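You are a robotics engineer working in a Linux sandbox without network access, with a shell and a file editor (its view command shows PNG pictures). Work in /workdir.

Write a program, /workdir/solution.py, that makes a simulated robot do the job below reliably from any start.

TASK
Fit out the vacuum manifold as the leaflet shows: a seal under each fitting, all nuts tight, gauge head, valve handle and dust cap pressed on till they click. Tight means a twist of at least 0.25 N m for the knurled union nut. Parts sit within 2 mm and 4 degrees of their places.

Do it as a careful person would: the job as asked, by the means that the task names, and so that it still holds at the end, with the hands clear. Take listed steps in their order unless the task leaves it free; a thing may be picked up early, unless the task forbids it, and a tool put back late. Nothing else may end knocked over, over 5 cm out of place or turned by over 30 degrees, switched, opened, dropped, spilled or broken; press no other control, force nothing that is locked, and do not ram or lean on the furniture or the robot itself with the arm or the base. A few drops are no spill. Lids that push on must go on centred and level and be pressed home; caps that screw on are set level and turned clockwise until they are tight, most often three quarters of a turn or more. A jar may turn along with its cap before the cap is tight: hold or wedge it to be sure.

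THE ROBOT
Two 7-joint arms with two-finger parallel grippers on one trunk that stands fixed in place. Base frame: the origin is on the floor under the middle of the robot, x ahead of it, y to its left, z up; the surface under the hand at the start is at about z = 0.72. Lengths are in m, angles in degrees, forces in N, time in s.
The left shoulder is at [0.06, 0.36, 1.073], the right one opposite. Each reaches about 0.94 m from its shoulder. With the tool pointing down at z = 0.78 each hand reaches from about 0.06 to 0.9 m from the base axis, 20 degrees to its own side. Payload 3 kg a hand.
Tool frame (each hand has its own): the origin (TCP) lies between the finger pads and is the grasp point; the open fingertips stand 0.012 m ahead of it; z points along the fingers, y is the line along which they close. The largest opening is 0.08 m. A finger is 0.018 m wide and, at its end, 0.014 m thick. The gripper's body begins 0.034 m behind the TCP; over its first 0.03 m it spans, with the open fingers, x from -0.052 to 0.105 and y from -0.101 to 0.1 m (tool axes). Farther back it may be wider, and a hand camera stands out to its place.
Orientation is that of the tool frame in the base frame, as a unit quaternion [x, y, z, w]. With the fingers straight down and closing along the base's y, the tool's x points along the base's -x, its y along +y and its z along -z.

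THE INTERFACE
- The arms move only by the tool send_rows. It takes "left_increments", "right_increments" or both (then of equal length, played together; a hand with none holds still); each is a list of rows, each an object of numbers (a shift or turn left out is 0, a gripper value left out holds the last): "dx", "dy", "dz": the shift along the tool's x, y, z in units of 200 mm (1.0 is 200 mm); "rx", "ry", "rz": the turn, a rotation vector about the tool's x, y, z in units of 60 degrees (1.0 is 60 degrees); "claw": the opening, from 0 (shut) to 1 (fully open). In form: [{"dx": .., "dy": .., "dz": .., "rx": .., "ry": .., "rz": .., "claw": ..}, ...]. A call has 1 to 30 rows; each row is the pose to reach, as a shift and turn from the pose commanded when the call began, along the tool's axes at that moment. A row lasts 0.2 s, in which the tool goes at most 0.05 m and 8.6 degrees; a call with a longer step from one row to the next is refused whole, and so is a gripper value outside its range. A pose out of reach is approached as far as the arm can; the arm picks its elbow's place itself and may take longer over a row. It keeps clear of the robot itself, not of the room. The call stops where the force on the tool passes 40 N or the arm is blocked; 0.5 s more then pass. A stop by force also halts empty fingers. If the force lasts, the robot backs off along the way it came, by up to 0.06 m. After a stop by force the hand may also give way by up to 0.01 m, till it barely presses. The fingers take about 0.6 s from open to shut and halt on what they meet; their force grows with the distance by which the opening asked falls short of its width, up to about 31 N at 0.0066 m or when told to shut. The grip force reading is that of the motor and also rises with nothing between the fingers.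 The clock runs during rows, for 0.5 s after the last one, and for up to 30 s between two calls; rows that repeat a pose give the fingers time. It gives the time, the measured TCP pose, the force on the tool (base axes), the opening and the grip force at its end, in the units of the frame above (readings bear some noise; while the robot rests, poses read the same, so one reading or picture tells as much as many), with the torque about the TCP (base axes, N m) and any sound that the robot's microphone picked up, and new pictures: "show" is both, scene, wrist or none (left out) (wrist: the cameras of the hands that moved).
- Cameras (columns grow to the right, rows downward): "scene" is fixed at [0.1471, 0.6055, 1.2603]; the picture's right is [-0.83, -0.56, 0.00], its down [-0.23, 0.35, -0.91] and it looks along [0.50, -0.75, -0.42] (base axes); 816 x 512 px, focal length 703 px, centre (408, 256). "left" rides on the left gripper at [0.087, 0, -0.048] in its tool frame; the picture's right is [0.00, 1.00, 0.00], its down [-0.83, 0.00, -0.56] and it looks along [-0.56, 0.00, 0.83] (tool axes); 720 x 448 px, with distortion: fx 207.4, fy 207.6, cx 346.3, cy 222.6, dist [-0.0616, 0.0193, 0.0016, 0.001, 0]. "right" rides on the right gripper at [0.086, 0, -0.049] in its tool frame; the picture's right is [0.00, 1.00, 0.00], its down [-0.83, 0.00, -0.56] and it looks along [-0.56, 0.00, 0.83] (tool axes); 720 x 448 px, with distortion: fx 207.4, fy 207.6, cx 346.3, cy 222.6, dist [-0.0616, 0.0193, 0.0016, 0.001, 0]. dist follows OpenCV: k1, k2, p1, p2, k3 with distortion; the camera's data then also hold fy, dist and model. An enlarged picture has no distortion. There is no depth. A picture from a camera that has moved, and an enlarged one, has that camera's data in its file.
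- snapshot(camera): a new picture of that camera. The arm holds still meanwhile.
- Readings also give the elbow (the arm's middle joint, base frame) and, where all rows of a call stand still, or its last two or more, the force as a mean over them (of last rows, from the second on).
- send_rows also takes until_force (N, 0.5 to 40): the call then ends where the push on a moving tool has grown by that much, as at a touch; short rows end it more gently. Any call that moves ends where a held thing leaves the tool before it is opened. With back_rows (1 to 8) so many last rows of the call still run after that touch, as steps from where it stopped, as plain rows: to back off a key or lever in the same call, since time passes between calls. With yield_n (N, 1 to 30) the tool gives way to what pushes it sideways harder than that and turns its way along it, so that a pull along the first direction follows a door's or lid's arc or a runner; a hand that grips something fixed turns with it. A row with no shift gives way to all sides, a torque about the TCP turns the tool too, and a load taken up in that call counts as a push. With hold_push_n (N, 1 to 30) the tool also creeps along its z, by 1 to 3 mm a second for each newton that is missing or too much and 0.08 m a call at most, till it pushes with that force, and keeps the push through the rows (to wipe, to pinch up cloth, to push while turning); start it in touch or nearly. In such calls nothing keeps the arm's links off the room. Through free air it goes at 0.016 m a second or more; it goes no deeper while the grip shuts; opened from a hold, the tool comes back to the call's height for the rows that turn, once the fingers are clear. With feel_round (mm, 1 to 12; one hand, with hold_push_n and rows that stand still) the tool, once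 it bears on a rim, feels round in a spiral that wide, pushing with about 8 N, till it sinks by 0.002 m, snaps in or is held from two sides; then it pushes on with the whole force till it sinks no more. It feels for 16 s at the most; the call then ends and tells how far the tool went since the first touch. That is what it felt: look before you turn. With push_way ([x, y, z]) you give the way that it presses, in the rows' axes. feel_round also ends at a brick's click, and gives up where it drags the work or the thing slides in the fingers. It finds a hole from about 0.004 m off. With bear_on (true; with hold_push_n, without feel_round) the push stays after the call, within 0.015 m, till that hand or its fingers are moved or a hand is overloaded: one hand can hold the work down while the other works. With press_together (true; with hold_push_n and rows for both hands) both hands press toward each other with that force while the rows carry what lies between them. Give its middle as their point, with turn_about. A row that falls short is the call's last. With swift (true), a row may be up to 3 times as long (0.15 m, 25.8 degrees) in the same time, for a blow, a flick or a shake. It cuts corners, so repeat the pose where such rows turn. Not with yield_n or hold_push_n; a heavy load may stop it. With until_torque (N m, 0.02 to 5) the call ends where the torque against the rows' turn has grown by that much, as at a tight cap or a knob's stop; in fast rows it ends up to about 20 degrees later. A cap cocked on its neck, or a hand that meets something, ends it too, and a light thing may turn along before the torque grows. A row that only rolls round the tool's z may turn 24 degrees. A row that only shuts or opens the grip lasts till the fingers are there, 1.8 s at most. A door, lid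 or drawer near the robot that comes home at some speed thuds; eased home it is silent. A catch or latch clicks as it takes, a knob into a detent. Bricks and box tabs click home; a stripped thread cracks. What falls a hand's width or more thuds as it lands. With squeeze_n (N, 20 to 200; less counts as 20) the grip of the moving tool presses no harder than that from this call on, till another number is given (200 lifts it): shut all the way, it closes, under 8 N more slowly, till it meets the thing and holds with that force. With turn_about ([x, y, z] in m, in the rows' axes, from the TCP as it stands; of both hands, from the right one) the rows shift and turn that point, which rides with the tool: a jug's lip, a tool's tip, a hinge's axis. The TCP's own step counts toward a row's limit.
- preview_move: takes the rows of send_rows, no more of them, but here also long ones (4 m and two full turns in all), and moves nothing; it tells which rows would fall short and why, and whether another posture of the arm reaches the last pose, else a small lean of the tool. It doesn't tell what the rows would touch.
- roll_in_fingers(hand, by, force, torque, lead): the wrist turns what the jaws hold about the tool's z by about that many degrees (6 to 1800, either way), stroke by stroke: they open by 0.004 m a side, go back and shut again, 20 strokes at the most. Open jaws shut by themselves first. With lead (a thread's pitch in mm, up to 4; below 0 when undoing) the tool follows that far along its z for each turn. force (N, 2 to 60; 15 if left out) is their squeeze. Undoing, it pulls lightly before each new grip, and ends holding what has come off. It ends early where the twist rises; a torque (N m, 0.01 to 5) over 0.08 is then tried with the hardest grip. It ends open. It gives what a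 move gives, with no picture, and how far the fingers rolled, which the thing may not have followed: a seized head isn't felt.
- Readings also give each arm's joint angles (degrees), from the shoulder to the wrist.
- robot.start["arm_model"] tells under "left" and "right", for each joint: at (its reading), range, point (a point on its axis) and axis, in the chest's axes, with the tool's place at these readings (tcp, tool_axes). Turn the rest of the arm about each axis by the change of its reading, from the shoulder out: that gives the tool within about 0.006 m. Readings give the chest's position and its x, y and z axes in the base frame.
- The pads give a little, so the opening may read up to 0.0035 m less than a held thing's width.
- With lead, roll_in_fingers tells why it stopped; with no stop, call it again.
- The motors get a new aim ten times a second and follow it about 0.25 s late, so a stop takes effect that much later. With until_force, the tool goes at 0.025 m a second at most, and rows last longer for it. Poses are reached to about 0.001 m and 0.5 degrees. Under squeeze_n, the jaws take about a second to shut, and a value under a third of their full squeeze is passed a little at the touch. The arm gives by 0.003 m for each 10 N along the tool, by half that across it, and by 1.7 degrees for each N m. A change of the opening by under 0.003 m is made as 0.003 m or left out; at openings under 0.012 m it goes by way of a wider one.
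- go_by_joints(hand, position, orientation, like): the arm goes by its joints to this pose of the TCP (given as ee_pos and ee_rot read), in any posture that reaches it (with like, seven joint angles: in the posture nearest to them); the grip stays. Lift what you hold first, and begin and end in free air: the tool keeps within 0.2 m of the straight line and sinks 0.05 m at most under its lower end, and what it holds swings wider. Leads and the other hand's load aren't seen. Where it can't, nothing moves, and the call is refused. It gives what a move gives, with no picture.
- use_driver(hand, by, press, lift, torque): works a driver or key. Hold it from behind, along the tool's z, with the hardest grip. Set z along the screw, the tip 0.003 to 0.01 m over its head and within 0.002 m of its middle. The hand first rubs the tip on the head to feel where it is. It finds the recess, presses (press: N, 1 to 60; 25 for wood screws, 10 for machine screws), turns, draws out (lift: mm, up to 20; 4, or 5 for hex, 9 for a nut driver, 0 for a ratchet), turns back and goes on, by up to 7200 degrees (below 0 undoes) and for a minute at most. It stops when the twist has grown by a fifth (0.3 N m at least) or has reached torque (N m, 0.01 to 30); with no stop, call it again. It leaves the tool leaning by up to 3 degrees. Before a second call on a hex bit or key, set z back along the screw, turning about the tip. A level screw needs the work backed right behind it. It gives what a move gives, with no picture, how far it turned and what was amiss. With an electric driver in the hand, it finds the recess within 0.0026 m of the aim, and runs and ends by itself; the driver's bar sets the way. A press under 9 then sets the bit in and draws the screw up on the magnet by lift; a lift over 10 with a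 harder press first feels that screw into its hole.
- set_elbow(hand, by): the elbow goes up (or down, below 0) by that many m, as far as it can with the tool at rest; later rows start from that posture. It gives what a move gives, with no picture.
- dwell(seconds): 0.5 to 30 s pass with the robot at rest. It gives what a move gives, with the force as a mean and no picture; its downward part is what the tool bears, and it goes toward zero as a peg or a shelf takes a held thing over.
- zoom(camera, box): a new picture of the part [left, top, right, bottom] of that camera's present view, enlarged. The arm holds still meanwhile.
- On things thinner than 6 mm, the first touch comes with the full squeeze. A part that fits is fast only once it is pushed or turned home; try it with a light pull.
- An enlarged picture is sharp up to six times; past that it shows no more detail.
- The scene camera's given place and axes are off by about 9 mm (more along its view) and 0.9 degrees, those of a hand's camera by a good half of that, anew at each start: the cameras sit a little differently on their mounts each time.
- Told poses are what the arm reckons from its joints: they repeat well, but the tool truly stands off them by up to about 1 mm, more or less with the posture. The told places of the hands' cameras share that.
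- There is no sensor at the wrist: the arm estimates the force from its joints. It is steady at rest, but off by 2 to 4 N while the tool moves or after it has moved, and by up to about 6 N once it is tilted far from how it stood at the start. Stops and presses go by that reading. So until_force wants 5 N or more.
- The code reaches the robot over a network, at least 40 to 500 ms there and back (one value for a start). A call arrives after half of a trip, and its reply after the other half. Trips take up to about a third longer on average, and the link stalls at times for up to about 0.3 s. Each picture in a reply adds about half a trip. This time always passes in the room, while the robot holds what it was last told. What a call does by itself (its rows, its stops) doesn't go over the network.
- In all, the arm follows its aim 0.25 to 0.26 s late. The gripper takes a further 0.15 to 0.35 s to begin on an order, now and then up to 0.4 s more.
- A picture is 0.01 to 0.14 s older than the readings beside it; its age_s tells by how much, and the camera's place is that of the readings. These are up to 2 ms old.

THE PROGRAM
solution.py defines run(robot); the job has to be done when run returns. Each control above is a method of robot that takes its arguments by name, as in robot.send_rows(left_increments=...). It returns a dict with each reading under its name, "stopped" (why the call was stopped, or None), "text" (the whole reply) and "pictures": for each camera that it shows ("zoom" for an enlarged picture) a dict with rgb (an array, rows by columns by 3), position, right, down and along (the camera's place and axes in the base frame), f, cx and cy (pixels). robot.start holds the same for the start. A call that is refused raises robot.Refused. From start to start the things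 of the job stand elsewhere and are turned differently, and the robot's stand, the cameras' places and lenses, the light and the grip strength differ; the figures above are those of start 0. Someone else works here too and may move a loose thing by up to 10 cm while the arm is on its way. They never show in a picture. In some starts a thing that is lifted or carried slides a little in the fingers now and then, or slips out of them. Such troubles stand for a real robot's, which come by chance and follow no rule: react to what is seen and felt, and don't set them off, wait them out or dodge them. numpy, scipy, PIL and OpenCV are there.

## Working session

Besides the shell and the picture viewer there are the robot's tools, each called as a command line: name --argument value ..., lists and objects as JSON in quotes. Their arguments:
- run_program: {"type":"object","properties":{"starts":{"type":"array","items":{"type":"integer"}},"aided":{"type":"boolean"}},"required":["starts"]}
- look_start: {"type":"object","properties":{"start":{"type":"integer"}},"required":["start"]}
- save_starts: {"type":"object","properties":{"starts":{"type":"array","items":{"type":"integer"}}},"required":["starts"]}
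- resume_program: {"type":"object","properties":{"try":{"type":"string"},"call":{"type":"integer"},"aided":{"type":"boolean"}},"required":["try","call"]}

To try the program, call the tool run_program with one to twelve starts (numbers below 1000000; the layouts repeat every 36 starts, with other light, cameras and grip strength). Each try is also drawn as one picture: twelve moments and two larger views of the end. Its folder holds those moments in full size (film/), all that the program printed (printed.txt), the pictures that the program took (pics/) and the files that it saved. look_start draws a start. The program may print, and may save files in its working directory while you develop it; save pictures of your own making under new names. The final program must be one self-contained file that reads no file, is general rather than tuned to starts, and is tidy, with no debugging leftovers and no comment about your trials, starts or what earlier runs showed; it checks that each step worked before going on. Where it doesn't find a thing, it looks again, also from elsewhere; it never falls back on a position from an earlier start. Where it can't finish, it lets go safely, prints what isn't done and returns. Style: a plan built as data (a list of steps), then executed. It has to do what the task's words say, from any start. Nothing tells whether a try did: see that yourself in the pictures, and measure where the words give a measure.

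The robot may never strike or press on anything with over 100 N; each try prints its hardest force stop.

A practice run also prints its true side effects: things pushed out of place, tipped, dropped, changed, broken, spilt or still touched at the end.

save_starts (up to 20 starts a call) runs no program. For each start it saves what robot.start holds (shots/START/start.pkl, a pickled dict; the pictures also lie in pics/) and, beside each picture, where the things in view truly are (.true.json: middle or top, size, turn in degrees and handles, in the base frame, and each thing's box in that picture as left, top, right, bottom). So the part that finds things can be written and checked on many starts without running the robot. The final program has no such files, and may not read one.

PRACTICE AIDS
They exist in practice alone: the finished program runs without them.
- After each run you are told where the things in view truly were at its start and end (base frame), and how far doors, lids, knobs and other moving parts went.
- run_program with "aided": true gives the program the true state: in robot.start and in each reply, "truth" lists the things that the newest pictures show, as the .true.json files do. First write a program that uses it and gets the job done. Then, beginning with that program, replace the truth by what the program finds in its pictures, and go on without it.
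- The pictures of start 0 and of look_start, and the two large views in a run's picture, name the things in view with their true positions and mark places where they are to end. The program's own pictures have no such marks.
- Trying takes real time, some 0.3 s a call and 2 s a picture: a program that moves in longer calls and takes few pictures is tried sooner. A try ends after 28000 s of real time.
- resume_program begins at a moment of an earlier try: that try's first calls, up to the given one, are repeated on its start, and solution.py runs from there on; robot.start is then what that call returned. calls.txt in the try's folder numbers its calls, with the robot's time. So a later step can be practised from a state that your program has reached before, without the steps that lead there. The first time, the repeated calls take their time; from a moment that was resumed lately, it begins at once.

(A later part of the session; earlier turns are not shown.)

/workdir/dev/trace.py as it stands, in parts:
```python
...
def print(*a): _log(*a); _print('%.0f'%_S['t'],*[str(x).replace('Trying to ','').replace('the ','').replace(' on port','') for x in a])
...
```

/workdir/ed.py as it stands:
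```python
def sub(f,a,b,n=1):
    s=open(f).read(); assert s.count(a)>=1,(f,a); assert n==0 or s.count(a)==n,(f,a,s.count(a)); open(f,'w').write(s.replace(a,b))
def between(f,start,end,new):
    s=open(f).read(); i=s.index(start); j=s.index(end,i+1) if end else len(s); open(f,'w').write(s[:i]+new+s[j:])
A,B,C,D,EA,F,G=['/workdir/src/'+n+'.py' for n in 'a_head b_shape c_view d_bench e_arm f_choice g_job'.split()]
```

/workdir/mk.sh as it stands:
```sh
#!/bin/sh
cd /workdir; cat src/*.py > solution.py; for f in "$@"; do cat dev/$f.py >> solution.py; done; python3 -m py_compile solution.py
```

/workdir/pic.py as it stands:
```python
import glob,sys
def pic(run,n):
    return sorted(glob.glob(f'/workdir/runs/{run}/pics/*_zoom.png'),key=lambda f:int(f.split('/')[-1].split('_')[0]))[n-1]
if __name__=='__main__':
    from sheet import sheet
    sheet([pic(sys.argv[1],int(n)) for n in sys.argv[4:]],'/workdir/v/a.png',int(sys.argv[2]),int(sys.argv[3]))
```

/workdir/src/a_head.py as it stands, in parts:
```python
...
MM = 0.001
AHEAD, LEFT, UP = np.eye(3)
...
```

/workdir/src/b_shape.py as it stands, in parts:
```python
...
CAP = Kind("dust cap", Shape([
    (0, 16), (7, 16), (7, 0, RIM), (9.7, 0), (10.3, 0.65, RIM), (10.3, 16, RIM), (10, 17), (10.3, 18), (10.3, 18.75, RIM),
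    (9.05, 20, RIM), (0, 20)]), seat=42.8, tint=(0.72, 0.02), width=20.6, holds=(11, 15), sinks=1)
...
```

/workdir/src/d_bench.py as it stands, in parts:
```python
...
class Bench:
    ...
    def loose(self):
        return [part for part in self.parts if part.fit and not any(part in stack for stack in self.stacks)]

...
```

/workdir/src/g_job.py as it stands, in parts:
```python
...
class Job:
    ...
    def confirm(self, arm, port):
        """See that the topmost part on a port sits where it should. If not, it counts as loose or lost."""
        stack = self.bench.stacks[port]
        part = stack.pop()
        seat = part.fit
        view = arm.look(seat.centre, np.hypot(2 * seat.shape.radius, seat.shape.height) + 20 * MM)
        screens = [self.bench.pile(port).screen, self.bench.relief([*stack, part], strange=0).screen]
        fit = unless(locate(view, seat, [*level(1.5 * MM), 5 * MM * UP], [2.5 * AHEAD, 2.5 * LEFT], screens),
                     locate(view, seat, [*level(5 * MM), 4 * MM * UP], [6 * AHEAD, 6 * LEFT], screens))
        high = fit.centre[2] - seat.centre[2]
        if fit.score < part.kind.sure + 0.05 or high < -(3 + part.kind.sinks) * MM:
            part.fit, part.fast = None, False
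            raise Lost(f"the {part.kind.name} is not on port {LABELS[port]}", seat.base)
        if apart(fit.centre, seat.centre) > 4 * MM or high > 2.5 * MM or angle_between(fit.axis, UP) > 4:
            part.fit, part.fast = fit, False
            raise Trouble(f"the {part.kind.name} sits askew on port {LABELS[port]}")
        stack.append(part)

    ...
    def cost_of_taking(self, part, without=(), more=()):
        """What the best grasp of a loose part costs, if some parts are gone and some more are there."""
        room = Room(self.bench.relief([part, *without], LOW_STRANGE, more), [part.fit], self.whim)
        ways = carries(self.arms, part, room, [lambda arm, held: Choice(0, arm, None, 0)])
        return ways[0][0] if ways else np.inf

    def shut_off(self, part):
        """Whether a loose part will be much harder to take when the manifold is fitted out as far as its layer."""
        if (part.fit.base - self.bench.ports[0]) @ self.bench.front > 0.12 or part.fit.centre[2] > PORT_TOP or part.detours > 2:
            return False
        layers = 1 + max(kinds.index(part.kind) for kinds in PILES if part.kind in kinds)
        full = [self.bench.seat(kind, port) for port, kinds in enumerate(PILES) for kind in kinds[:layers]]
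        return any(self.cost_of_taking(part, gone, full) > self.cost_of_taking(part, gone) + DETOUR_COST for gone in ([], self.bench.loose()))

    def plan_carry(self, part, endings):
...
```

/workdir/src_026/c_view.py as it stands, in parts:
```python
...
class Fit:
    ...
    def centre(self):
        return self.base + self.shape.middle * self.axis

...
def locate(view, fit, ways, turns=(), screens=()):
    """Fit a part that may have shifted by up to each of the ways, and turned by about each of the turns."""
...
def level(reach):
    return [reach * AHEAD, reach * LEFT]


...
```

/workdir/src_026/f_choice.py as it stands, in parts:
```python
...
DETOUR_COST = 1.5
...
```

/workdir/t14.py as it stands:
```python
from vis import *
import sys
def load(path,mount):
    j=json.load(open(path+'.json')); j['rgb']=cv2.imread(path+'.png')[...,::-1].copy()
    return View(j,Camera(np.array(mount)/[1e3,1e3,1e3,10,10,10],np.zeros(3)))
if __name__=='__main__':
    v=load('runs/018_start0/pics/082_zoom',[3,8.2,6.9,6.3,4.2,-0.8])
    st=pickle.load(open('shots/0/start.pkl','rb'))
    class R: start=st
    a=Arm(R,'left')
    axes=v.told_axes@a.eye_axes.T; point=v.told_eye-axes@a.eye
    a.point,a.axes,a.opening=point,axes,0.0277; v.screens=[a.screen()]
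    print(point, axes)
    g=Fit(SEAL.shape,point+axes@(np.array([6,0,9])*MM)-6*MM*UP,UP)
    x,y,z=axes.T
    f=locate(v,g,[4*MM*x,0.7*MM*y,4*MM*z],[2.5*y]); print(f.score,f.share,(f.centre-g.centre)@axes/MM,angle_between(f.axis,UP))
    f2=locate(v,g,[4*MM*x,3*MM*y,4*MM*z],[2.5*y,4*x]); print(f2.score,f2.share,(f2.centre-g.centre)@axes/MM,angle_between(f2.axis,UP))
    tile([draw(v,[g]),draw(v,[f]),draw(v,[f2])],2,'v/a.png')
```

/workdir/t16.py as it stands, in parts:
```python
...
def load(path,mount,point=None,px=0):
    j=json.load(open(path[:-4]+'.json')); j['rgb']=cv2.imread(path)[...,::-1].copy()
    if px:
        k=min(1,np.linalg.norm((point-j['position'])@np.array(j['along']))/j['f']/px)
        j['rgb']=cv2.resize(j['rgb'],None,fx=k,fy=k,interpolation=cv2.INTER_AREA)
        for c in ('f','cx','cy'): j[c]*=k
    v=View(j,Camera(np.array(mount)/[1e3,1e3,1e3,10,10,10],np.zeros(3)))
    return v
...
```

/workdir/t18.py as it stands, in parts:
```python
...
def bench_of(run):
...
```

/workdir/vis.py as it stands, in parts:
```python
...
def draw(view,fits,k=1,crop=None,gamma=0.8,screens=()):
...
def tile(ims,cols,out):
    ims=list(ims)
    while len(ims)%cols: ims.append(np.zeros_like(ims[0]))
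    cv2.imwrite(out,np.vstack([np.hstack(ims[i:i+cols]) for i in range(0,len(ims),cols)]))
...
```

```bash
cd /workdir && cat src/e_arm.py src/f_choice.py
```

```text
# ---------------------------------------------------------------- the arms

# Boxes round the hand in its own frame, in mm: x from and to, y from and to, z from and to.
PALM = [(-21, 21, -103, 103, -44, -34), (-27, 27, -103, 103, -75, -44)]
BODY = [(-32, 32, -103, 103, -105, -75), (-53, -25, -22, 22, -84, -44), (90, 103, -16, 16, -56, -49), (77, 110, -16, 16, -83, -56),
        (55, 80, -8, 8, -90, -66), (30, 55, -8, 8, -100, -78), (-43, 43, -43, 43, -250, -107), (-40, 40, -88, -43, -146, -110),
        (-12, 12, 43, 100, -126, -115)]
WRIST = lattice((AHEAD, 0.048, 0.012), (LEFT, 0.108, 0.012)) - 0.052 * UP
FLANGE_BACK, WRIST_ASIDE, STRETCH = 0.207, 0.088, 0.7194
HOME_JOINTS = [-22, -40, 0, 158, 0, 62, -22]
FULL_OPENING = 0.08
HEADROOM = 15 * MM
FINEST_PIXEL = 0.22 * MM


def fingers(opening):
    half = opening / MM / 2
    return [(-9, 9, half, half + 14.5, -6, 12), (-9, 9, -half - 14.5, -half, -6, 12),
            (-10.5, 10.5, half, half + 27, -34, -6), (-10.5, 10.5, -half - 27, -half, -34, -6)]


@functools.lru_cache(maxsize=64)
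def hull(opening):
    """Points on those faces of the hand that can look down."""
    faces = []
    for boxes, step in ((fingers(opening), 3), (PALM + BODY, 7)):
        for box in boxes:
            xs, ys, zs = (np.linspace(low, high, int((high - low) / step) + 2) for low, high in zip(box[::2], box[1::2]))
            faces += [np.stack(np.meshgrid(*face), axis=-1).reshape(-1, 3) for face in ((xs, ys, zs[-1:]), (xs[[0, -1]], ys, zs))]
    return np.vstack(faces) * MM


@dataclass
class Pose:
    """A pose of the tool with a level closing line. With no yaw the camera looks ahead; a lean brings the camera down."""
    point: np.ndarray
    yaw: float = 0.0
    lean: float = 0.0

    def axes(self):
        ahead, cos, sin = bearing(self.yaw), np.cos(np.radians(self.lean)), np.sin(np.radians(self.lean))
        return np.column_stack([-cos * ahead - sin * UP, [-ahead[1], ahead[0], 0], sin * ahead - cos * UP])

    def shifted(self, shift):
        return Pose(self.point + shift, self.yaw, self.lean)

    def raised(self, height):
        return self.shifted(height * UP)

    def line_to(self, goal, step, turn):
        """The poses after this one on the way to the goal, at most a step and a turn apart."""
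        count = max(np.linalg.norm(goal.point - self.point) / step, np.hypot(goal.yaw - self.yaw, goal.lean - self.lean) / turn)
        return [Pose(self.point + t * (goal.point - self.point), self.yaw + t * (goal.yaw - self.yaw),
                     self.lean + t * (goal.lean - self.lean)) for t in np.linspace(0, 1, int(count) + 2)[1:]]


class Arm:
    """One arm with its gripper and camera. It keeps the pose that it aims at, its readings, and what it holds."""

    def __init__(self, robot, side):
        self.robot, self.side, self.sign = robot, side, 1 if side == "left" else -1
        self.shoulder = np.array(robot.start["chest position"]) + [0.06, 0.36 * self.sign, 0]
        self.home = Pose(np.array([0.36, 0.48 * self.sign, TABLE + 0.33]))
        self.camera, self.lens = Camera(), robot.start["pictures"][side]
        self.load = self.held = None  # the part in the fingers, and its fit in the tool's frame
        self.shut = self.bumped = self.clicked = False
        self.pose = Pose(np.zeros(3))
        self.note(robot.start)
        self.take_stand()
        self.eye = (np.array(self.lens["position"]) - self.point) @ self.axes
        self.eye_axes = self.axes.T @ np.column_stack([self.lens[k] for k in ("right", "down", "along")])

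    def note(self, reply):
        self.point = np.array(reply[f"{self.side}_ee_pos"])
        self.axes = Rotation.from_quat(reply[f"{self.side}_ee_rot"]).as_matrix()
        self.force, self.torque = np.array(reply[f"{self.side}_force"]), np.array(reply[f"{self.side}_torque"])
        self.opening, self.joints = reply[f"{self.side}_opening"], reply[f"{self.side}_joint angles"]

    def take_stand(self):
        """Reckon the next rows from where the tool is read to be."""
        yaw = np.degrees(np.arctan2(-self.axes[0, 1], self.axes[1, 1]))
        lean = np.degrees(np.arctan2(-self.axes[2, 0], -self.axes[2, 2]))
        self.pose = Pose(self.point, self.pose.yaw + (yaw - self.pose.yaw + 180) % 360 - 180, lean)
        self.origin = self.point, self.axes

    # What the arm can do

    def wrist(self, pose):
        along = pose.axes[:, 2]
        flange = pose.point - FLANGE_BACK * along
        inward = self.shoulder - flange
        return flange + WRIST_ASIDE * unit(inward - (inward @ along) * along)

    def slack(self, pose):
        """How far the arm is from full stretch."""
        return STRETCH - float(np.linalg.norm(self.wrist(pose) - self.shoulder))

    def heading(self, point):
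        return float(np.degrees(np.arctan2(*(point - self.shoulder)[1::-1])))

    def twist(self, pose):
        """How far the last joint is from the middle of its range."""
        return abs(pose.yaw - self.heading(self.wrist(pose)) + 45 * self.sign)

    @property
    def wound(self):
        """Whether the shoulder has turned the wrong way round, or is about to."""
        return abs(self.joints[2]) > 50 and self.joints[1] < 15

    def within_reach(self, pose, slack):
        return pose.shifted(min(0.0, self.slack(pose) - slack) * bearing(self.heading(pose.point)))

    def points(self, pose, opening):
        """Points on the underside of hand and wrist."""
        wrist = self.wrist(pose)
        return np.vstack([pose.point + hull(round(opening, 3)) @ pose.axes.T, wrist + WRIST @ spin(self.heading(wrist) * UP).T])

    def reaches(self, *poses):
        """Whether the robot itself finds a way through the poses."""
        way = []
        for start, goal in zip((self.pose, *poses), poses):
            way += [self.within_reach(pose, 0.03) for pose in start.line_to(goal, 0.2, 60)[:-1]] + [goal]
        rows = self.rows(way)
        return "every row is in reach" in self.robot.preview_move(**{f"{self.side}_increments": rows})["text"]

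    # Moving

    def rows(self, poses, opening=None):
        point, axes = self.origin
        rows, last = [], np.zeros(3)
        for pose in poses:
            turn = Rotation.from_matrix(axes.T @ pose.axes).as_rotvec(degrees=True)
            last = min((turn, turn - 360 * unit(turn + 1e-12)), key=lambda way: np.linalg.norm(way - last))
            row = dict(zip(("dx", "dy", "dz", "rx", "ry", "rz"), map(float, [*(pose.point - point) @ axes / 0.2, *last / 60])))
            rows.append(row if opening is None else {**row, "claw": min(1.0, opening / FULL_OPENING)})
        return rows

    def send(self, poses, opening=None, **options):
        """Play the poses as rows. Tells whether they ran to their end."""
        for first in range(0, len(poses), 30):
            chunk = poses[first:first + 30]
            reply = self.robot.send_rows(**{f"{self.side}_increments": self.rows(chunk, opening)}, **options)
            self.note(reply)
            self.clicked |= "snap" in str(reply.get("heard"))
            if reply["stopped"]:
                self.pose = min(chunk, key=lambda pose: np.linalg.norm(pose.point - self.point) + np.linalg.norm(pose.axes - self.axes))
                self.take_stand()
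            else:
                self.pose, self.origin = chunk[-1], (chunk[-1].point, chunk[-1].axes)
            if self.load and (self.opening < 0.4 * self.load.kind.width * MM or "left the tool" in str(reply["stopped"])):
                part, self.load = self.load, None
                raise Lost(f"the {part.kind.name} slipped out of the {self.side} hand", self.point)
            if reply["stopped"]:
                return False
        return True

    def follow(self, poses, opening=None):
        """Go through free air."""
        step, rows = 0.03 if self.load else 0.045, [self.pose]
        for pose in poses:
            rows += rows[-1].line_to(pose, step, 8)
        self.bumped = not self.send(rows[1:], opening)
        if self.bumped:
            raise Trouble(f"the {self.side} arm was stopped on its way")
        if np.linalg.norm(self.point - self.pose.point) > 8 * MM:
            self.take_stand()

    def aim(self, pose, within=0.5 * MM):
        """Go a short way and make up for what the arm falls short."""
        for _ in range(3):
            if np.linalg.norm(self.point - pose.point) < within and np.linalg.norm(self.axes - pose.axes) < 0.012:
                return
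            self.take_stand()
            self.follow([pose])
        if np.linalg.norm(self.point - pose.point) > 3 * MM:
            raise Trouble(f"the {self.side} arm does not get to its place")

    def feel(self, pose, force, step=5 * MM):
        """Go slowly toward a pose. Tells whether the tool touched something."""
        return not self.send(self.pose.line_to(pose, step, 2), until_force=force)

    def travel(self, goal, relief, opening=None):
        """Go up, across and down to the goal, no higher than the relief calls for."""
        widths = {self.opening, self.opening if opening is None else opening}
        poses = [self.within_reach(pose, 3 * MM) for pose in (self.pose, *self.pose.line_to(goal, 0.01, 2.6))]
        lifts = []
        for pose in poses:
            points = np.vstack([self.points(pose, width) for width in widths])
            if self.load:
                fit = self.held.carried(pose.point, pose.axes)
                points = np.vstack([points, fit.shape.surface(fit.base, fit.axis)[::7]])
            lifts.append(max(0.0, HEADROOM - relief.gap(points)))
        lifts = maximum_filter1d(lifts, 9)
        poses = [pose.raised(lift) for pose, lift in zip(poses, lifts)]
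        if lifts[0] > 0:
            self.follow([poses[0]])
        if abs(self.joints[2]) > 30 and self.joints[1] >= 15:
            self.raise_elbow()
        self.follow([*poses[3:-1:3], poses[-1], poses[-1], goal], opening)

    def raise_elbow(self):
        with contextlib.suppress(self.robot.Refused):
            self.note(self.robot.set_elbow(hand=self.side, by=0.3))
            self.take_stand()

    def go_home(self, relief):
        """Go out of the other arm's way, and take up the posture with the elbow on top."""
        self.travel(self.home, relief)
        if abs(self.joints[2]) > 12 and self.point[2] > self.home.point[2] - 0.05:
            with contextlib.suppress(self.robot.Refused):
                self.note(self.robot.go_by_joints(hand=self.side, position=self.home.point.tolist(), like=HOME_JOINTS,
                                                  orientation=Rotation.from_matrix(self.home.axes).as_quat().tolist()))
                self.pose = self.home
                self.take_stand()

    def grip(self):
        self.shut = True
        self.send([self.pose], 0.0)

    def release(self, opening):
        self.load, self.shut = None, False
        if not self.send([self.pose], opening):
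            self.send([self.pose], opening)

    def come_free(self):
        """Let go of what is not being carried, and rise from what the hand has run into."""
        self.take_stand()
        if self.shut and not self.load:
            self.release(self.opening + 10 * MM)
        if self.bumped:
            self.follow([self.within_reach(self.pose.raised(0.06), 3 * MM)])

    # Looking

    def screen(self):
        """Tells which points the fingers and the palm hide, as they stand now."""
        boxes = np.array(fingers(self.opening) + PALM) * MM
        lows, highs, point, axes = boxes[:, None, ::2] - MM, boxes[:, None, 1::2] + MM, self.point, self.axes

        def hides(points, eye):
            start, run = (eye - point) @ axes, (points - eye) @ axes + 1e-12
            ends = (lows - start) / run, (highs - start) / run
            return np.any(np.minimum(*ends).max(axis=2) < np.minimum(np.maximum(*ends).min(axis=2), 1), axis=0)
        return hides

    def look(self, point, span):
        """An enlarged picture round a point that shows about so much from top to bottom."""
        local = ((point - self.point) @ self.axes - self.eye) @ self.eye_axes
        flat = local[:2] / max(local[2], 0.02)
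        middle = flat * (1 + self.lens["dist"][0] * min(flat @ flat, 2)) * self.lens["f"] + [self.lens["cx"], self.lens["cy"]]
        size = np.array(self.lens["rgb"].shape[1::-1])
        half = size / 2 * np.clip(self.lens["f"] * span / np.linalg.norm(local) / size[1], 1 / 6, 0.6)
        middle = np.clip(middle, half, size - half)
        reply = self.robot.zoom(camera=self.side, box=[int(round(edge)) for edge in (*(middle - half), *(middle + half))])
        picture = reply["pictures"]["zoom"]
        return View(picture, self.camera, [self.screen()], min(1.0, np.linalg.norm(local) / picture["f"] / FINEST_PIXEL))


@dataclass
class Wrench:
    """A hand that stands open round a nut, with the run of poses through which it can turn it."""
    arm: Arm
    run: list
    opening: float

    @property
    def pace(self):
        return 1 if self.run[0].lean else 3

    def take_hold(self):
        back = [pose for pose in self.run if pose.yaw > self.arm.pose.yaw - 3][::-self.pace]
        self.arm.follow(back[:1])
        self.arm.send(back[1:])
        self.arm.follow(self.run[:1])
        self.arm.grip()

    def let_go(self, twist):
        """Open the fingers. Gives how much of the twist was the nut's."""
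        self.arm.release(self.opening)
        return twist - self.arm.torque[2]

    def stroke(self):
        """Turn through the run. Tells whether the nut felt firm, and how far the hand turned."""
        self.take_hold()
        stopped = not self.arm.send(self.run[::self.pace], until_torque=0.6)
        return self.let_go(self.arm.torque[2]) > TIGHT or stopped, self.run[0].yaw - self.arm.pose.yaw

    def strain(self):
        """Turn on in small steps. Gives the most twist that the nut took."""
        self.take_hold()
        twists = []
        for pose in self.run[0].line_to(self.run[3], 1, 3.1):
            self.arm.follow([pose])
            twists.append(self.arm.torque[2])
            if twists[-1] - min(twists[0], 0) > 2 * TIGHT:
                break
        return self.let_go(max(twists))


# ---------------------------------------------------------------- choosing poses

YAWS = np.arange(-240.0, 241, 10)
LEANS = (0, 5, 10, -10, 20, -20, 28, -28, 36, -36, -44)
PAD_SPOTS = [np.array([x, 0, z]) * MM for z in (3, 6, 9) for x in (0, 3, -3, 6, -6)]
DETOUR_COST = 1.5


@dataclass
class Choice:
    cost: float
    arm: Arm
    pose: Pose
    opening: float
    held: Fit = None
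    rest: Fit = None    # how the part comes to rest, if it is put down on the table
    short: float = 0.0  # how far over its seat the part is let go


def cheapest(choices):
    return min(filter(None, choices), key=lambda choice: choice.cost, default=None)


def upright_lean(held):
    """The lean of the tool at which a held part stands upright."""
    return float(np.degrees(np.arctan2(-held.axis[0], -held.axis[2])))


class Room:
    """The room for a hand at some things of its own: it may come close to those, and keeps a margin from the others."""

    GRADES = ((1.5 * MM, 3 * MM, 1.5), (4 * MM, 5 * MM, 0.4), (9 * MM, 5 * MM, 0.0))  # margin, play of each finger, cost

    def __init__(self, others, own=(), whim=0.0):
        close = cv2.morphologyEx(Relief(fits=own).widened(MM).heights, cv2.MORPH_CLOSE, np.ones((9, 9), np.uint8))
        wide = [(others.widened(margin).heights, margin) for margin, _, _ in self.GRADES]
        self.reliefs = [Relief(np.maximum(close, heights + (heights > TABLE + MM) * margin / 2)) for heights, margin in wide]
        self.whim, self.dice = whim, np.random.default_rng(round(1000 * whim))

    def strain(self, arm, pose):
        """What a pose costs for being awkward."""
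        slack, twist = arm.slack(pose), arm.twist(pose)
        if slack < 2 * MM or twist > 150:
            return np.inf
        return (abs(pose.lean) / 25 + abs(pose.yaw) / 600 + 0.4 * (twist / 150) ** 4 + 0.6 * max(0.0, 1 - slack / 0.02)
                + 10 * max(0.0, slack - 0.38) + self.whim * self.dice.random())

    def grade(self, arm, pose, width):
        """What a pose costs for being cramped, and the opening that there is room for."""
        found = np.inf, None
        for relief, (_, play, cost) in zip(self.reliefs, self.GRADES):
            if relief.gap(arm.points(pose, width + 2 * play)) < 1.5 * MM:
                break
            found = cost, width + 2 * play
        return found

    def pose_for(self, arm, held, centre, lean, width, yaws=YAWS, track=()):
        """The best pose with this lean that has a held part's centre at a point, and that can go on along a track of shifts."""
        poses = [Pose(centre - Pose(centre, yaw, lean).axes @ held.centre, yaw, lean) for yaw in yaws]
        found = None
        for strain, pose in sorted(((self.strain(arm, pose), pose) for pose in poses), key=lambda pair: pair[0]):
            if strain >= (found.cost if found else np.inf):
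                break
            cost, opening = self.grade(arm, pose, width)
            for shift in track:
                if cost < np.inf:
                    cost = max(cost, self.grade(arm, pose.shifted(shift), width)[0], self.strain(arm, pose.shifted(shift)) - strain)
            if cost < np.inf:
                found = cheapest([found, Choice(strain + cost, arm, pose, opening, held)])
        return found

    def seating(self, arm, kind, held, seat, spare=2 * MM, **options):
        """The best pose that has a held part on its seat, or from which it slides there, but for a last bit to spare."""
        lean = upright_lean(held)
        for short in sorted({0, kind.slides * MM}):
            found = abs(lean) < 37 and self.pose_for(arm, held, seat.centre + (short + spare) * UP, lean, kind.width * MM, **options)
            if found:
                return replace(found, cost=found.cost + 0.6 * bool(short), pose=found.pose.raised(-spare), short=short)
        return None

    def setting_down(self, arm, kind, held, spot, may_lie):
        """The best pose that stands a held part on a spot of the table or, if the wrist cannot, lays it there."""
        choices = []
        for tilt in (0, kind.lying, -kind.lying) if may_lie else (0,):
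            wanted = (upright_lean(held) + tilt + 180) % 360 - 180
            for lean in np.unique(np.clip(wanted, (-44, -52, -60), (30, 35, 40))):
                axis = Pose(spot, 0, lean).axes @ held.axis
                centre = spot + (kind.shape.lift(axis) + kind.shape.middle * axis[2] + 2 * MM) * UP
                found = abs(lean - wanted) < 20 and self.pose_for(arm, held, centre, lean, kind.width * MM)
                if found:
                    axis = unit(Pose(spot, found.pose.yaw, wanted).axes @ held.axis) if tilt else UP
                    rest = Fit(kind.shape, spot + kind.shape.lift(axis) * UP - kind.shape.middle * axis * [1, 1, 0], axis)
                    cost = found.cost + DETOUR_COST * (1 + 5 * bool(tilt)) + abs(lean - wanted) / 10
                    choices.append(replace(found, cost=cost, pose=found.pose.raised(-2 * MM), rest=rest))
        return cheapest(choices)


def grips(part):
    """The ways to hold a part, the plainest first: a cost, the part in the tool's frame, the lean and the yaws that give it."""
    axis, groups = np.sign(part.fit.axis[2]) * UP, [YAWS]
    if abs(part.fit.axis[2]) < 0.985:
        axis = part.fit.axis
        heading = np.degrees(np.arctan2(axis[1], axis[0]))
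        groups = [heading + np.array([-360, 0, 360]), heading + np.array([-180, 180])]
    found = []
    for yaws, lean, (rank, hold), spot in itertools.product(groups, LEANS, enumerate(part.kind.holds), PAD_SPOTS):
        along = axis @ Pose(spot, yaws[0], lean).axes
        cost = 0.1 * rank + 12 * (spot[0] / 0.03) ** 2 + 25 * (spot[2] - 3 * MM)
        found.append((cost, Fit(part.kind.shape, spot - hold * MM * along, along), lean, yaws))
    return sorted(found, key=lambda grip: grip[0] + abs(grip[2]) / 25)


def carries(arms, part, room, endings):
    """Ways to take a part and get rid of it again, the best first. Each ending gives a choice for an arm and a grip, or None."""
    found = []
    for cost, held, lean, yaws in grips(part):
        if len(found) > 4 and cost + abs(lean) / 25 > found[0][0]:
            break
        for arm in arms:
            take = room.pose_for(arm, held, part.fit.centre, lean, part.kind.width * MM, yaws)
            give = take and cheapest(ending(arm, held) for ending in endings)
            if give:
                found.append((cost + take.cost + give.cost, take, give))
                found.sort(key=lambda way: way[0])
    return found


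def sweeps(arms, room, nut, top):
    """The runs of poses in which a hand can turn a nut clockwise with its palm over the fitting's top, the best first."""
    found = []
    for arm, lean in itertools.product(arms, LEANS[:8]):
        slant = np.radians(abs(lean))
        tips = max(nut.base[2] + 14 * MM, top + (6 * np.tan(slant) - 46 / np.cos(slant)) * MM)
        middle = np.array([*nut.base[:2], tips])
        poses = [Pose(middle - 12 * MM * Pose(middle, yaw, lean).axes[:, 2], yaw, lean) for yaw in np.arange(240.0, -241, -6)]
        free = [arm.slack(pose) > 4 * MM and arm.twist(pose) < 135 and room.grade(arm, pose, NUT.width * MM)[0] < 1 for pose in poses]
        for usable, group in itertools.groupby(zip(free, poses), key=lambda pair: pair[0]):
            run = [pose for _, pose in group]
            if usable and len(run) > 6:
                found.append((abs(lean) / 10 + 40 / len(run) + room.whim * room.dice.random(), arm, run))
    return [(arm, run) for _, arm, run in sorted(found, key=lambda way: way[0])]


def tracks(arms, relief, seal):
    """Free straight tracks along the table that end where a hand can well take the seal, the shortest first."""
    room, floor, found = Room(relief), relief.widened(19 * MM), []
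    plain = [(held, lean) for cost, held, lean, _ in grips(seal) if held.centre[2] > 8 * MM and abs(lean) <= 20]
    for way in bearing(np.arange(0, 360, 7.5)):
        track = np.arange(1, 41)[:, None] * 0.01 * way
        heights = floor.at(seal.fit.base + track)
        free = (heights < TABLE + 7 * MM) & (heights <= np.minimum.accumulate(np.append(floor.at(seal.fit.base), heights))[1:])
        for count in range(3, int(np.cumprod(free).sum()) + 1, 3):
            end = seal.fit.centre + track[count - 1]
            takes = (room.pose_for(arm, held, end, lean, SEAL.width * MM, YAWS[::2]) for held, lean in plain for arm in arms)
            if heights[count - 1] < TABLE + MM and any(take and take.cost < 1.5 for take in takes):
                found.append(track[:count])
                break
    return sorted(found, key=len)
```

```bash
cd /workdir && cat dev/trace.py && cat t25.py && cat lg.sh && ls runs | tail -8 && awk 'length > 140' src/*.py | wc -l && python3 -m pyflakes solution.py 2>&1 | head
```

```text
# ======== DEV TRACE
import time as _time, traceback as _tb
np.set_printoptions(precision=1, suppress=True, linewidth=200)
_SHORT={'centring seal':SEAL,'sensor tube':SENSOR,'brass vent valve':VALVE,'copper hose barb':BARB,'blue blanking stub':STUB,'knurled union nut':NUT,'green gauge head':HEAD,'black valve handle':HANDLE,'red dust cap':CAP}
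_S=dict(t=0,truth=[],fits=[],pic=0,call=0)
_print=print; _F=open('trace.txt','w')
def _log(*a): _print('%6.1f'%_S['t'],*a,file=_F,flush=True)
def print(*a): _log(*a); _print('%.0f'%_S['t'],*[str(x).replace('Trying to ','').replace('the ','').replace(' on port','') for x in a])
class _Robot:
    def __init__(s,r): s.r=r; s.start=r.start; s.Refused=r.Refused
    def __getattr__(s,n):
        def f(**k):
            _S['call']+=1
            try: r=getattr(s.r,n)(**k)
            except s.Refused as e: _log('   REFUSED',n,str(e)[:150]); raise
            if 'time' in r and r['time']: _S['t']=r['time']
            if n=='zoom':
                _S['pic']+=1; t=r.get('truth') or []
                _S['truth']=t.get('things',t) if isinstance(t,dict) else t
            if n=='preview_move' and 'every row is in reach' not in r['text']: _log('  preview:',r['text'][:200].replace('\n',' '))
            if n=='go_by_joints' or n=='set_elbow': _log('   '+n,k['hand'][0],[round(q) for q in _S['j'][k['hand']+'_joint angles']],'>',[round(q) for q in r[k['hand']+'_joint angles']],r['stopped'] or '')
            if 'left_joint angles' in r: _S['j']=r
            _S['r']=r
            return r
        return f
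def _true(kind,c):
    o=[o for o in _S['truth'] if _SHORT.get(o['name']) is kind]
    if not o: return ''
    o=min(o,key=lambda o:np.linalg.norm(np.array(o['centre'])-c))
    return 'err %s tilt %s'%((c-o['centre'])/MM,o['tilt'])
_locate=locate
def locate(*a,**k):
    f=_locate(*a,**k); _S['fits'].append(f); _S['fits']=_S['fits'][-20:]; return f
def _wrap(cls,name,after=None,before=None):
    g=getattr(cls,name)
    def f(*a,**k):
        if before: before(*a,**k)
        r=None
        try:
            r=g(*a,**k); return r
        finally:
            if after:
                try: after(r,*a,**k)
                except Exception: _tb.print_exc()
    setattr(cls,name,f)
def _send(r,arm,poses,opening=None,**o):
    if not poses: return
    R=_S['r']; e=(arm.point-poses[-1].point)/MM
    if R.get('stopped') or R.get('heard') or 'until_torque' in o or (len(poses)==1 and (opening is not None or 0<arm.opening<0.047 and not arm.load and arm.opening>0.042 and arm.point[2]>0.8)) or np.linalg.norm(e)>3:
        _log('    send',arm.side[0],'n%d'%len(poses),'z %.1f'%(arm.point[2]/MM),'yaw %.0f'%arm.pose.yaw,'e',e,'f',arm.force,'tz %.2f'%arm.torque[2],'w %.1f'%(arm.opening/MM),list(o),(R.get('stopped') or '')[:105],'HEARD '+str(R['heard']) if R.get('heard') else '')
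_wrap(Arm,'send',_send)
def _d(c): return '%s y%.0f l%.0f c%.1f'%(c.arm.side[0],c.pose.yaw,c.pose.lean,c.cost)
_wrap(Job,'plan_carry',lambda r,j,p,e:_log(' carry',p.kind.name,p.fit.base/MM,'ax',p.fit.axis,(_d(r[0])+' > '+('ASIDE ' if r[1].rest else '')+_d(r[1])+' held %s'%(r[0].held.centre/MM)) if r else 'NONE','call',_S['call']))
_wrap(Job,'inspect',lambda r,j,a,p:_log('  inspect #%d'%_S['pic'],['%.2f'%f.score for f in _S['fits'][-2-(p.kind.lying==90):]],p.fit and (p.fit.base/MM,round(angle_between(p.fit.axis,UP))),_true(p.kind,(p.fit or _S['fits'][-1]).centre)))
def _ml(r,j,a):
    f=r or _S['fits'][-1]; _log('  load #%d %.2f sh %.2f'%(_S['pic'],f.score,f.share),'moved',(a.held.centre-_S['h0'].centre)/MM,'turn %.1f'%(upright_lean(a.held)-upright_lean(_S['h0'])),_true(a.load.kind,f.centre))
_wrap(Job,'measure_load',_ml,lambda j,a:_S.update(h0=a.held))
_wrap(Job,'line_up',lambda r,j,a,g,ro,pile,*x:_log('  pile #%d %.2f sh %.2f'%(_S['pic'],_S['fits'][-1].score,_S['fits'][-1].share),(_S['fits'][-1].base-pile.base)/MM,r and 'seat z %.1f'%(r.pose.point[2]/MM)))
def _cf(r,j,a,port):
    f=_S['fits'][-1]; _log('  confirm #%d %.2f sh %.2f'%(_S['pic'],f.score,f.share),(f.centre-_S['c0'].fit0.centre)/MM,'tilt %.1f'%angle_between(f.axis,UP),_true(_S['c0'].kind,f.centre))
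def _cf0(j,a,port): p=j.bench.stacks[port][-1]; p.fit0=p.fit; _S['c0']=p
_wrap(Job,'confirm',_cf,_cf0)
_wrap(Job,'survey',lambda r,j:_log(' survey',j.bench and (j.bench.ports[[0,3]]/MM).ravel(),[a.camera.mount*[1e3,1e3,1e3,10,10,10] for a in j.arms],'missing',j.bench and [p.kind.name for p in j.bench.missing()],'cpu %.0f'%_time.process_time()))
_wrap(Job,'search',lambda r,j:_log(' searched; missing',[p.kind.name for p in j.bench.missing()],'pic',_S['pic']))
import pickle as _pk
_wrap(Job,'survey',lambda r,j:_pk.dump(dict(P=j.bench.ports,fixed=j.bench.fixed,strange=j.bench.strange,parts=[(p.kind.name,p.fit.base,p.fit.axis,p.fit.score) for p in j.bench.loose()]),open('bench.pkl','wb')))
def _rc0(j,v): _S['before']=[(p,p.fit) for p in j.bench.loose()]; _S['fits']=[]
_wrap(Job,'recheck',lambda r,j,v:_log('  recheck #%d'%_S['pic'],['%.2f/%.1f'%(f.score,f.share) for f in _S['fits'] if f.score<0.4],[(p.kind.name,f.base/MM,_true(p.kind,f.centre)) for p,f in _S['before'] if not p.fit]),_rc0)
_identify=identify
def identify(b,v,**k):
    miss=b.missing(); _identify(b,v,**k)
    if 0<len(miss)<15: _log('  recognised',list(k),[(p.kind.name,p.fit.base/MM,p.fit.axis,'%.2f'%p.fit.score,_true(p.kind,p.fit.centre)) for p in miss if p.fit])
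_wrap(Wrench,'strain',lambda r,w:_log('  strain %.2f'%r))
_wrap(Job,'tighten',lambda r,j,k,port:_log('  turned',j.bench.fitted(k,port) and j.bench.fitted(k,port).turned))
_wrap(Arm,'travel',lambda r,a,g,*x:abs(a.joints[2])>40 and _log('   wound',a.side[0],[round(q) for q in a.joints],g.point/MM,'y%.0f l%.0f'%(g.yaw,g.lean)))
_wrap(Step,'do',None,lambda s,j:_log('STEP',s.text,'call',_S['call']))
_run=run
def run(robot):
    _run(_Robot(robot)); _log('END cpu %.0f'%_time.process_time())
from t18 import *
import json
run='028_start67'; j,ms=bench_of(run); b=j.bench
seat=b.seat(SENSOR,0)
for n in (201,206,207,211,212,222,225,226,228):
    js=json.load(open(pic(run,n)[:-4]+'.json'))
    side=1 if n in (207,211,212) else 0
    v=load(pic(run,n)[:-4],ms[side])
    t=time.time()
    f0=locate(v,seat,[*level(1.5*MM),5*MM*UP],[2.5*AHEAD,2.5*LEFT])
    f=locate(v,seat,[*level(5*MM),4*MM*UP],[6*AHEAD,6*LEFT])
    print(n,'narrow %.2f'%f0.score,'wide %.2f sh %.2f'%(f.score,f.share),((f.centre-seat.centre)*1e3).round(1),np.degrees(f.axis[:2]).round(1),'%.1fs'%(time.time()-t))
#!/bin/sh
cut -c1-210 "$1"/trace.txt | sed "s/stopped in row \([0-9]*\) ([a-z]* hand): the force on the tool changed by as much.*/TOUCH \1/; s/stopped in row \([0-9]*\) ([a-z]* hand): the torque grew.*/TORQUE \1/; s/\['until_[a-z]*'\]//; s/\[\]//; s/  */ /g; s/\[ /[/g; s/array//g"
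028_start58
028_start61
028_start67
029_start49
029_start52
029_start67
030_start52
030_start88
1
python3.13: No module named pyflakes
```

```bash
cd /workdir && ./lg.sh runs/030_start88 | grep -v 'preview:\|recheck\|set_elbow\|joints\|wound' | tail -60 | cut -c1-200
```

```text
1570.0 recognised ['upright', 'plainly', 'among_strangers'] 
1570.0 recognised []
1570.0 searched; missing ['dust cap'] pic 216
1570.0 Trying to set the dust cap on port PUMP: no dust cap is to be seen.
1570.0 STEP set the dust cap on port PUMP call 944
1605.0 send r n12 z 1046.1 yaw 0 e [-0.3 -0.6 -3.9] f [-0.4 0.8 -1.1] tz 0.04 w 79.9 
1621.2 send l n9 z 1047.9 yaw 0 e [1.7 1.8 -2.1] f [3.4 -0.5 0.6] tz 0.00 w 79.9 
1624.5 recognised ['plainly'] 
1675.7 recognised ['plainly'] 
1675.7 recognised ['upright', 'plainly', 'among_strangers'] 
1675.7 recognised []
1675.7 searched; missing ['dust cap'] pic 234
1675.7 Trying to set the dust cap on port PUMP: no dust cap is to be seen.
1675.7 STEP set the dust cap on port PUMP call 989
1729.8 recognised ['plainly'] 
1779.6 recognised ['plainly'] 
1779.6 recognised ['upright', 'plainly', 'among_strangers'] 
1779.6 recognised []
1779.6 searched; missing ['dust cap'] pic 252
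1779.6 Trying to set the dust cap on port PUMP: no dust cap is to be seen.
1779.6 STEP set the dust cap on port PUMP call 1031
1803.2 send l n26 z 1049.7 yaw 0 e [2. 2.4 -0.3] f [3.6 -0.9 1. ] tz 0.02 w 79.9 
1833.7 recognised ['plainly'] 
1883.7 recognised ['plainly'] 
1883.7 recognised ['upright', 'plainly', 'among_strangers'] 
1883.7 recognised []
1883.7 searched; missing ['dust cap'] pic 270
1883.7 Trying to set the dust cap on port PUMP: no dust cap is to be seen.
1883.7 STEP set the dust cap on port PUMP call 1076
1934.7 recognised ['plainly'] 
1985.8 recognised ['plainly'] 
1985.8 recognised ['upright', 'plainly', 'among_strangers'] 
1985.8 recognised []
1985.8 searched; missing ['dust cap'] pic 288
1985.8 Trying to set the dust cap on port PUMP: no dust cap is to be seen.
1985.8 STEP set the dust cap on port PUMP call 1120
2021.9 send r n12 z 1047.4 yaw 0 e [1.2 -1.2 -2.6] f [-0.1 -0.1 0.2] tz 0.13 w 79.9 
2041.2 recognised ['plainly'] 
2092.7 recognised ['plainly'] 
2092.7 recognised ['upright', 'plainly', 'among_strangers'] 
2092.7 recognised []
2092.7 searched; missing ['dust cap'] pic 306
2092.7 Trying to set the dust cap on port PUMP: no dust cap is to be seen.
2092.7 STEP set the dust cap on port PUMP call 1165
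2127.5 send r n12 z 1049.1 yaw 0 e [-1.2 2.7 -0.9] f [0.3 0.2 -1. ] tz 0.09 w 79.9 
2146.0 recognised ['plainly'] 
2197.9 recognised ['plainly'] 
2197.9 recognised ['upright', 'plainly', 'among_strangers'] 
2197.9 recognised []
2197.9 searched; missing ['dust cap'] pic 324
2197.9 Trying to set the dust cap on port PUMP: no dust cap is to be seen.
2197.9 STEP set the dust cap on port PUMP call 1209
2253.2 recognised ['plainly'] 
2301.6 recognised ['plainly'] 
2301.6 recognised ['upright', 'plainly', 'among_strangers'] 
2301.6 recognised []
2301.6 searched; missing ['dust cap'] pic 342
2301.6 Trying to set the dust cap on port PUMP: no dust cap is to be seen.
2324.4 Not done: set the dust cap on port PUMP; press home the dust cap on port PUMP.
2324.4 END cpu 472
```

```bash
cd /workdir && ./lg.sh runs/030_start88 | grep -v 'preview:\|recheck\|set_elbow\|joints\|wound' | grep -n 'confirm\|STEP\|Trying' | awk '$0 ~ /dust cap|confirm/' | sed -n 1,60p | tail -32 | head -20 | cut -c1-170; cat t18.py | head -30; awk 'length > 140 {print FILENAME": "FNR}' src/*.py
```

```text
216: 817.5 confirm #111 0.66 sh 0.76 [0. 0. 0.] tilt 0.4 err [-0.8 0.1 0.7] tilt 0
234: 878.5 confirm #112 0.66 sh 0.75 [0.1 0.3 0.4] tilt 0.2 err [-0.7 0.4 0.8] tilt 0
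244: 912.9 confirm #117 0.69 sh 0.78 [-0. -0.6 0.6] tilt 0.3 err [-0.8 -0.5 1.3] tilt 0
278:1002.3 confirm #118 0.66 sh 0.78 [0.4 -0.2 0.6] tilt 0.1 err [-0.4 -0.2 1. ] tilt 0
291:1030.3 confirm #123 0.30 sh 1.00 [1. -0. 3.7] tilt 0.6 err [1.1 -1. -1.6] tilt 3
306:1060.7 confirm #132 0.69 sh 1.00 [0.6 0.3 0.4] tilt 0.8 err [-0.3 -0.7 0.1] tilt 1
319:1102.9 confirm #137 0.40 sh 1.00 [0.4 -1.9 -0.1] tilt 0.3 err [-0.4 -1.9 -0.1] tilt 0
324:1121.1 STEP set the dust cap on port PUMP call 745
333:1153.3 Trying to set the dust cap on port PUMP: dropped by harness.
335:1154.6 STEP set the dust cap on port PUMP call 764
336:1167.0 confirm #142 0.31 sh 0.94 [4.6 1.4 4.9] tilt 10.3 err [4.8 0.4 -4.3] tilt 14
344:1261.3 Trying to set the dust cap on port PUMP: no dust cap is to be seen.
345:1261.3 STEP set the dust cap on port PUMP call 814
351:1364.7 Trying to set the dust cap on port PUMP: no dust cap is to be seen.
352:1364.7 STEP set the dust cap on port PUMP call 856
358:1465.7 Trying to set the dust cap on port PUMP: no dust cap is to be seen.
359:1465.7 STEP set the dust cap on port PUMP call 900
367:1570.0 Trying to set the dust cap on port PUMP: no dust cap is to be seen.
368:1570.0 STEP set the dust cap on port PUMP call 944
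376:1675.7 Trying to set the dust cap on port PUMP: no dust cap is to be seen.
# offline: identify lying parts in recorded pictures, and plan their recovery
from t12 import *
from t14 import load
from pic import pic
def bench_of(run):
    B=pickle.load(open(f'runs/{run}/bench.pkl','rb')); i=int(run.split('start')[1]); j=Job(FakeRobot(i%36 if i%36 in (0,) else 0)); Bench.note_leaflets=lambda s,v:None
    b=j.bench=Bench(B['P'],[]); b.fixed=B['fixed']; _,lb,st,_=cv2.connectedComponentsWithStats(B['strange'].astype(np.uint8)); b.strange=B['strange']&(st[lb,4]>625)
    for n,base,ax,sc in B['parts']:
        p=next(p for p in b.missing() if p.kind.name==n); p.fit=Fit(p.kind.shape,base,ax,sc)
    j.table=Delaunay([p[:2] for p in (*b.ports,*(q.fit.base for q in b.loose()))])
    l=[x for x in open(f'runs/{run}/trace.txt') if ' survey [' in x][0]
    ms=[np.array([float(v) for v in s.split('])')[0].split(',')]) for s in l.split('array([')[1:]]
    return j,ms
def table(run,ns): return np.median([load(pic(run,n)[:-4],np.zeros(6)).logs(1.0)[::4,::4] for n in ns],axis=(0,1,2))
if __name__=='__main__':
  ims=[]
  for run,kind,ns,side in (('019_start19',VALVE,(49,50,52,53),0),('019_start21',SENSOR,(44,49,50),1)):
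    j,ms=bench_of(run); b=j.bench; tb=table(run,range(1,7) if side==0 else range(7,10))
    part=next(p for p in b.parts if p.kind is kind)
    for n in ns:
        v=load(pic(run,n)[:-4],ms[side]); v.camera.table=tb; part.fit=None; t=time.time()
        identify(b,[v],plainly=True); print(run,n,part.fit and (part.fit.centre,part.fit.axis,round(part.fit.score,2)),'%.1fs'%(time.time()-t))
        if part.fit:
            ims.append(draw(v,[part.fit],2,(300,300)))
            t=time.time(); w=j.plan_carry(part,[j.aside(part)]); print('   ',w and (desc(w[0]),desc(w[1]),w[1].rest.axis,upright_lean(w[0].held),w[0].held.centre),'%.1fs'%(time.time()-t))
  tile(ims,4,'v/a.png')
src/g_job.py: 244
```

```bash
cd /workdir && ./mk.sh && cat > t27.py <<'E'
from t18 import *
import json
run='030_start88'; j,ms=bench_of(run); b=j.bench
seat=b.seat(CAP,2)
v=load(pic(run,142)[:-4],ms[0])
ims=[]
for rise,lv,up,tu in ((0,1.5,5,2.5),(0,5,4,6),(8,5,4,6),(8,5,4,10),(5,5,9,10)):
    t=time.time()
    f=locate(v,replace(seat,base=seat.base+rise*MM*UP),[*level(lv*MM),up*MM*UP],[tu*AHEAD,tu*LEFT])
    print(rise,lv,up,tu,'%.2f sh %.2f'%(f.score,f.share),((f.centre-seat.centre)*1e3).round(1),np.degrees(f.axis[:2]).round(1),'%.1fs'%(time.time()-t))
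    ims.append(draw(v,[f],2,(300,300)))
tile(ims,5,'v/a.png')
E
python3 t27.py
```

```text
0 1.5 5 2.5 0.11 sh 1.00 [0.9 1.6 5.4] [2.5 2.6] 0.1s
0 5 4 6 0.21 sh 1.00 [4.9 2.6 2.6] [-0.7  6.5] 0.2s
8 5 4 6 0.26 sh 1.00 [-1.2  0.9  9.2] [-6.2  6.4] 0.2s
8 5 4 10 0.36 sh 1.00 [-1.5  0.9  9.4] [-10.2   9.8] 0.2s
5 5 9 10 0.36 sh 1.00 [-1.5  0.9  9.4] [-10.2   9.9] 0.2s
```

View /workdir/v/a.png

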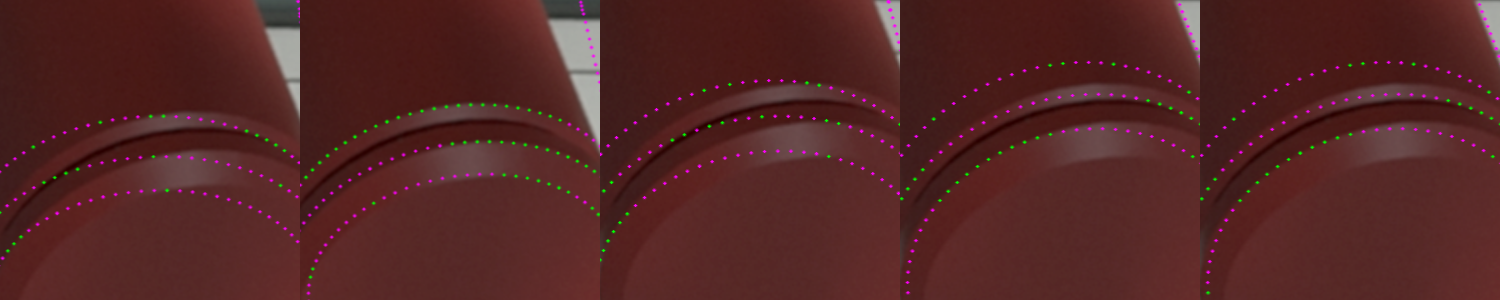

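```bash
cd /workdir && cat > e1.py <<'E'
from ed import *
sub(G,'''        high = fit.centre[2] - seat.centre[2]
        if fit.score < part.kind.sure + 0.05 or high''','''        believed = part.kind.sure + 0.05
        if fit.score < believed:
            fit = locate(view, replace(seat, base=seat.base + 6 * MM * UP), [*level(5 * MM), 9 * MM * UP], [11 * AHEAD, 11 * LEFT], screens)
        high = fit.centre[2] - seat.centre[2]
        if fit.score < believed or high''')
sub(G,'''        return any(self.cost_of_taking(part, gone, full) > self.cost_of_taking(part, gone) + DETOUR_COST for gone in ([], self.bench.loose()))''',
'''        return any(self.cost_of_taking(part, gone, full) > self.cost_of_taking(part, gone) + DETOUR_COST
                   for gone in ([], self.bench.loose()))''')
E
python3 e1.py; awk 'length > 140 {print FILENAME": "FNR}' src/*.py; rm -rf src_030; cp -r src src_030; ./mk.sh trace
```

```text
(no output)
```

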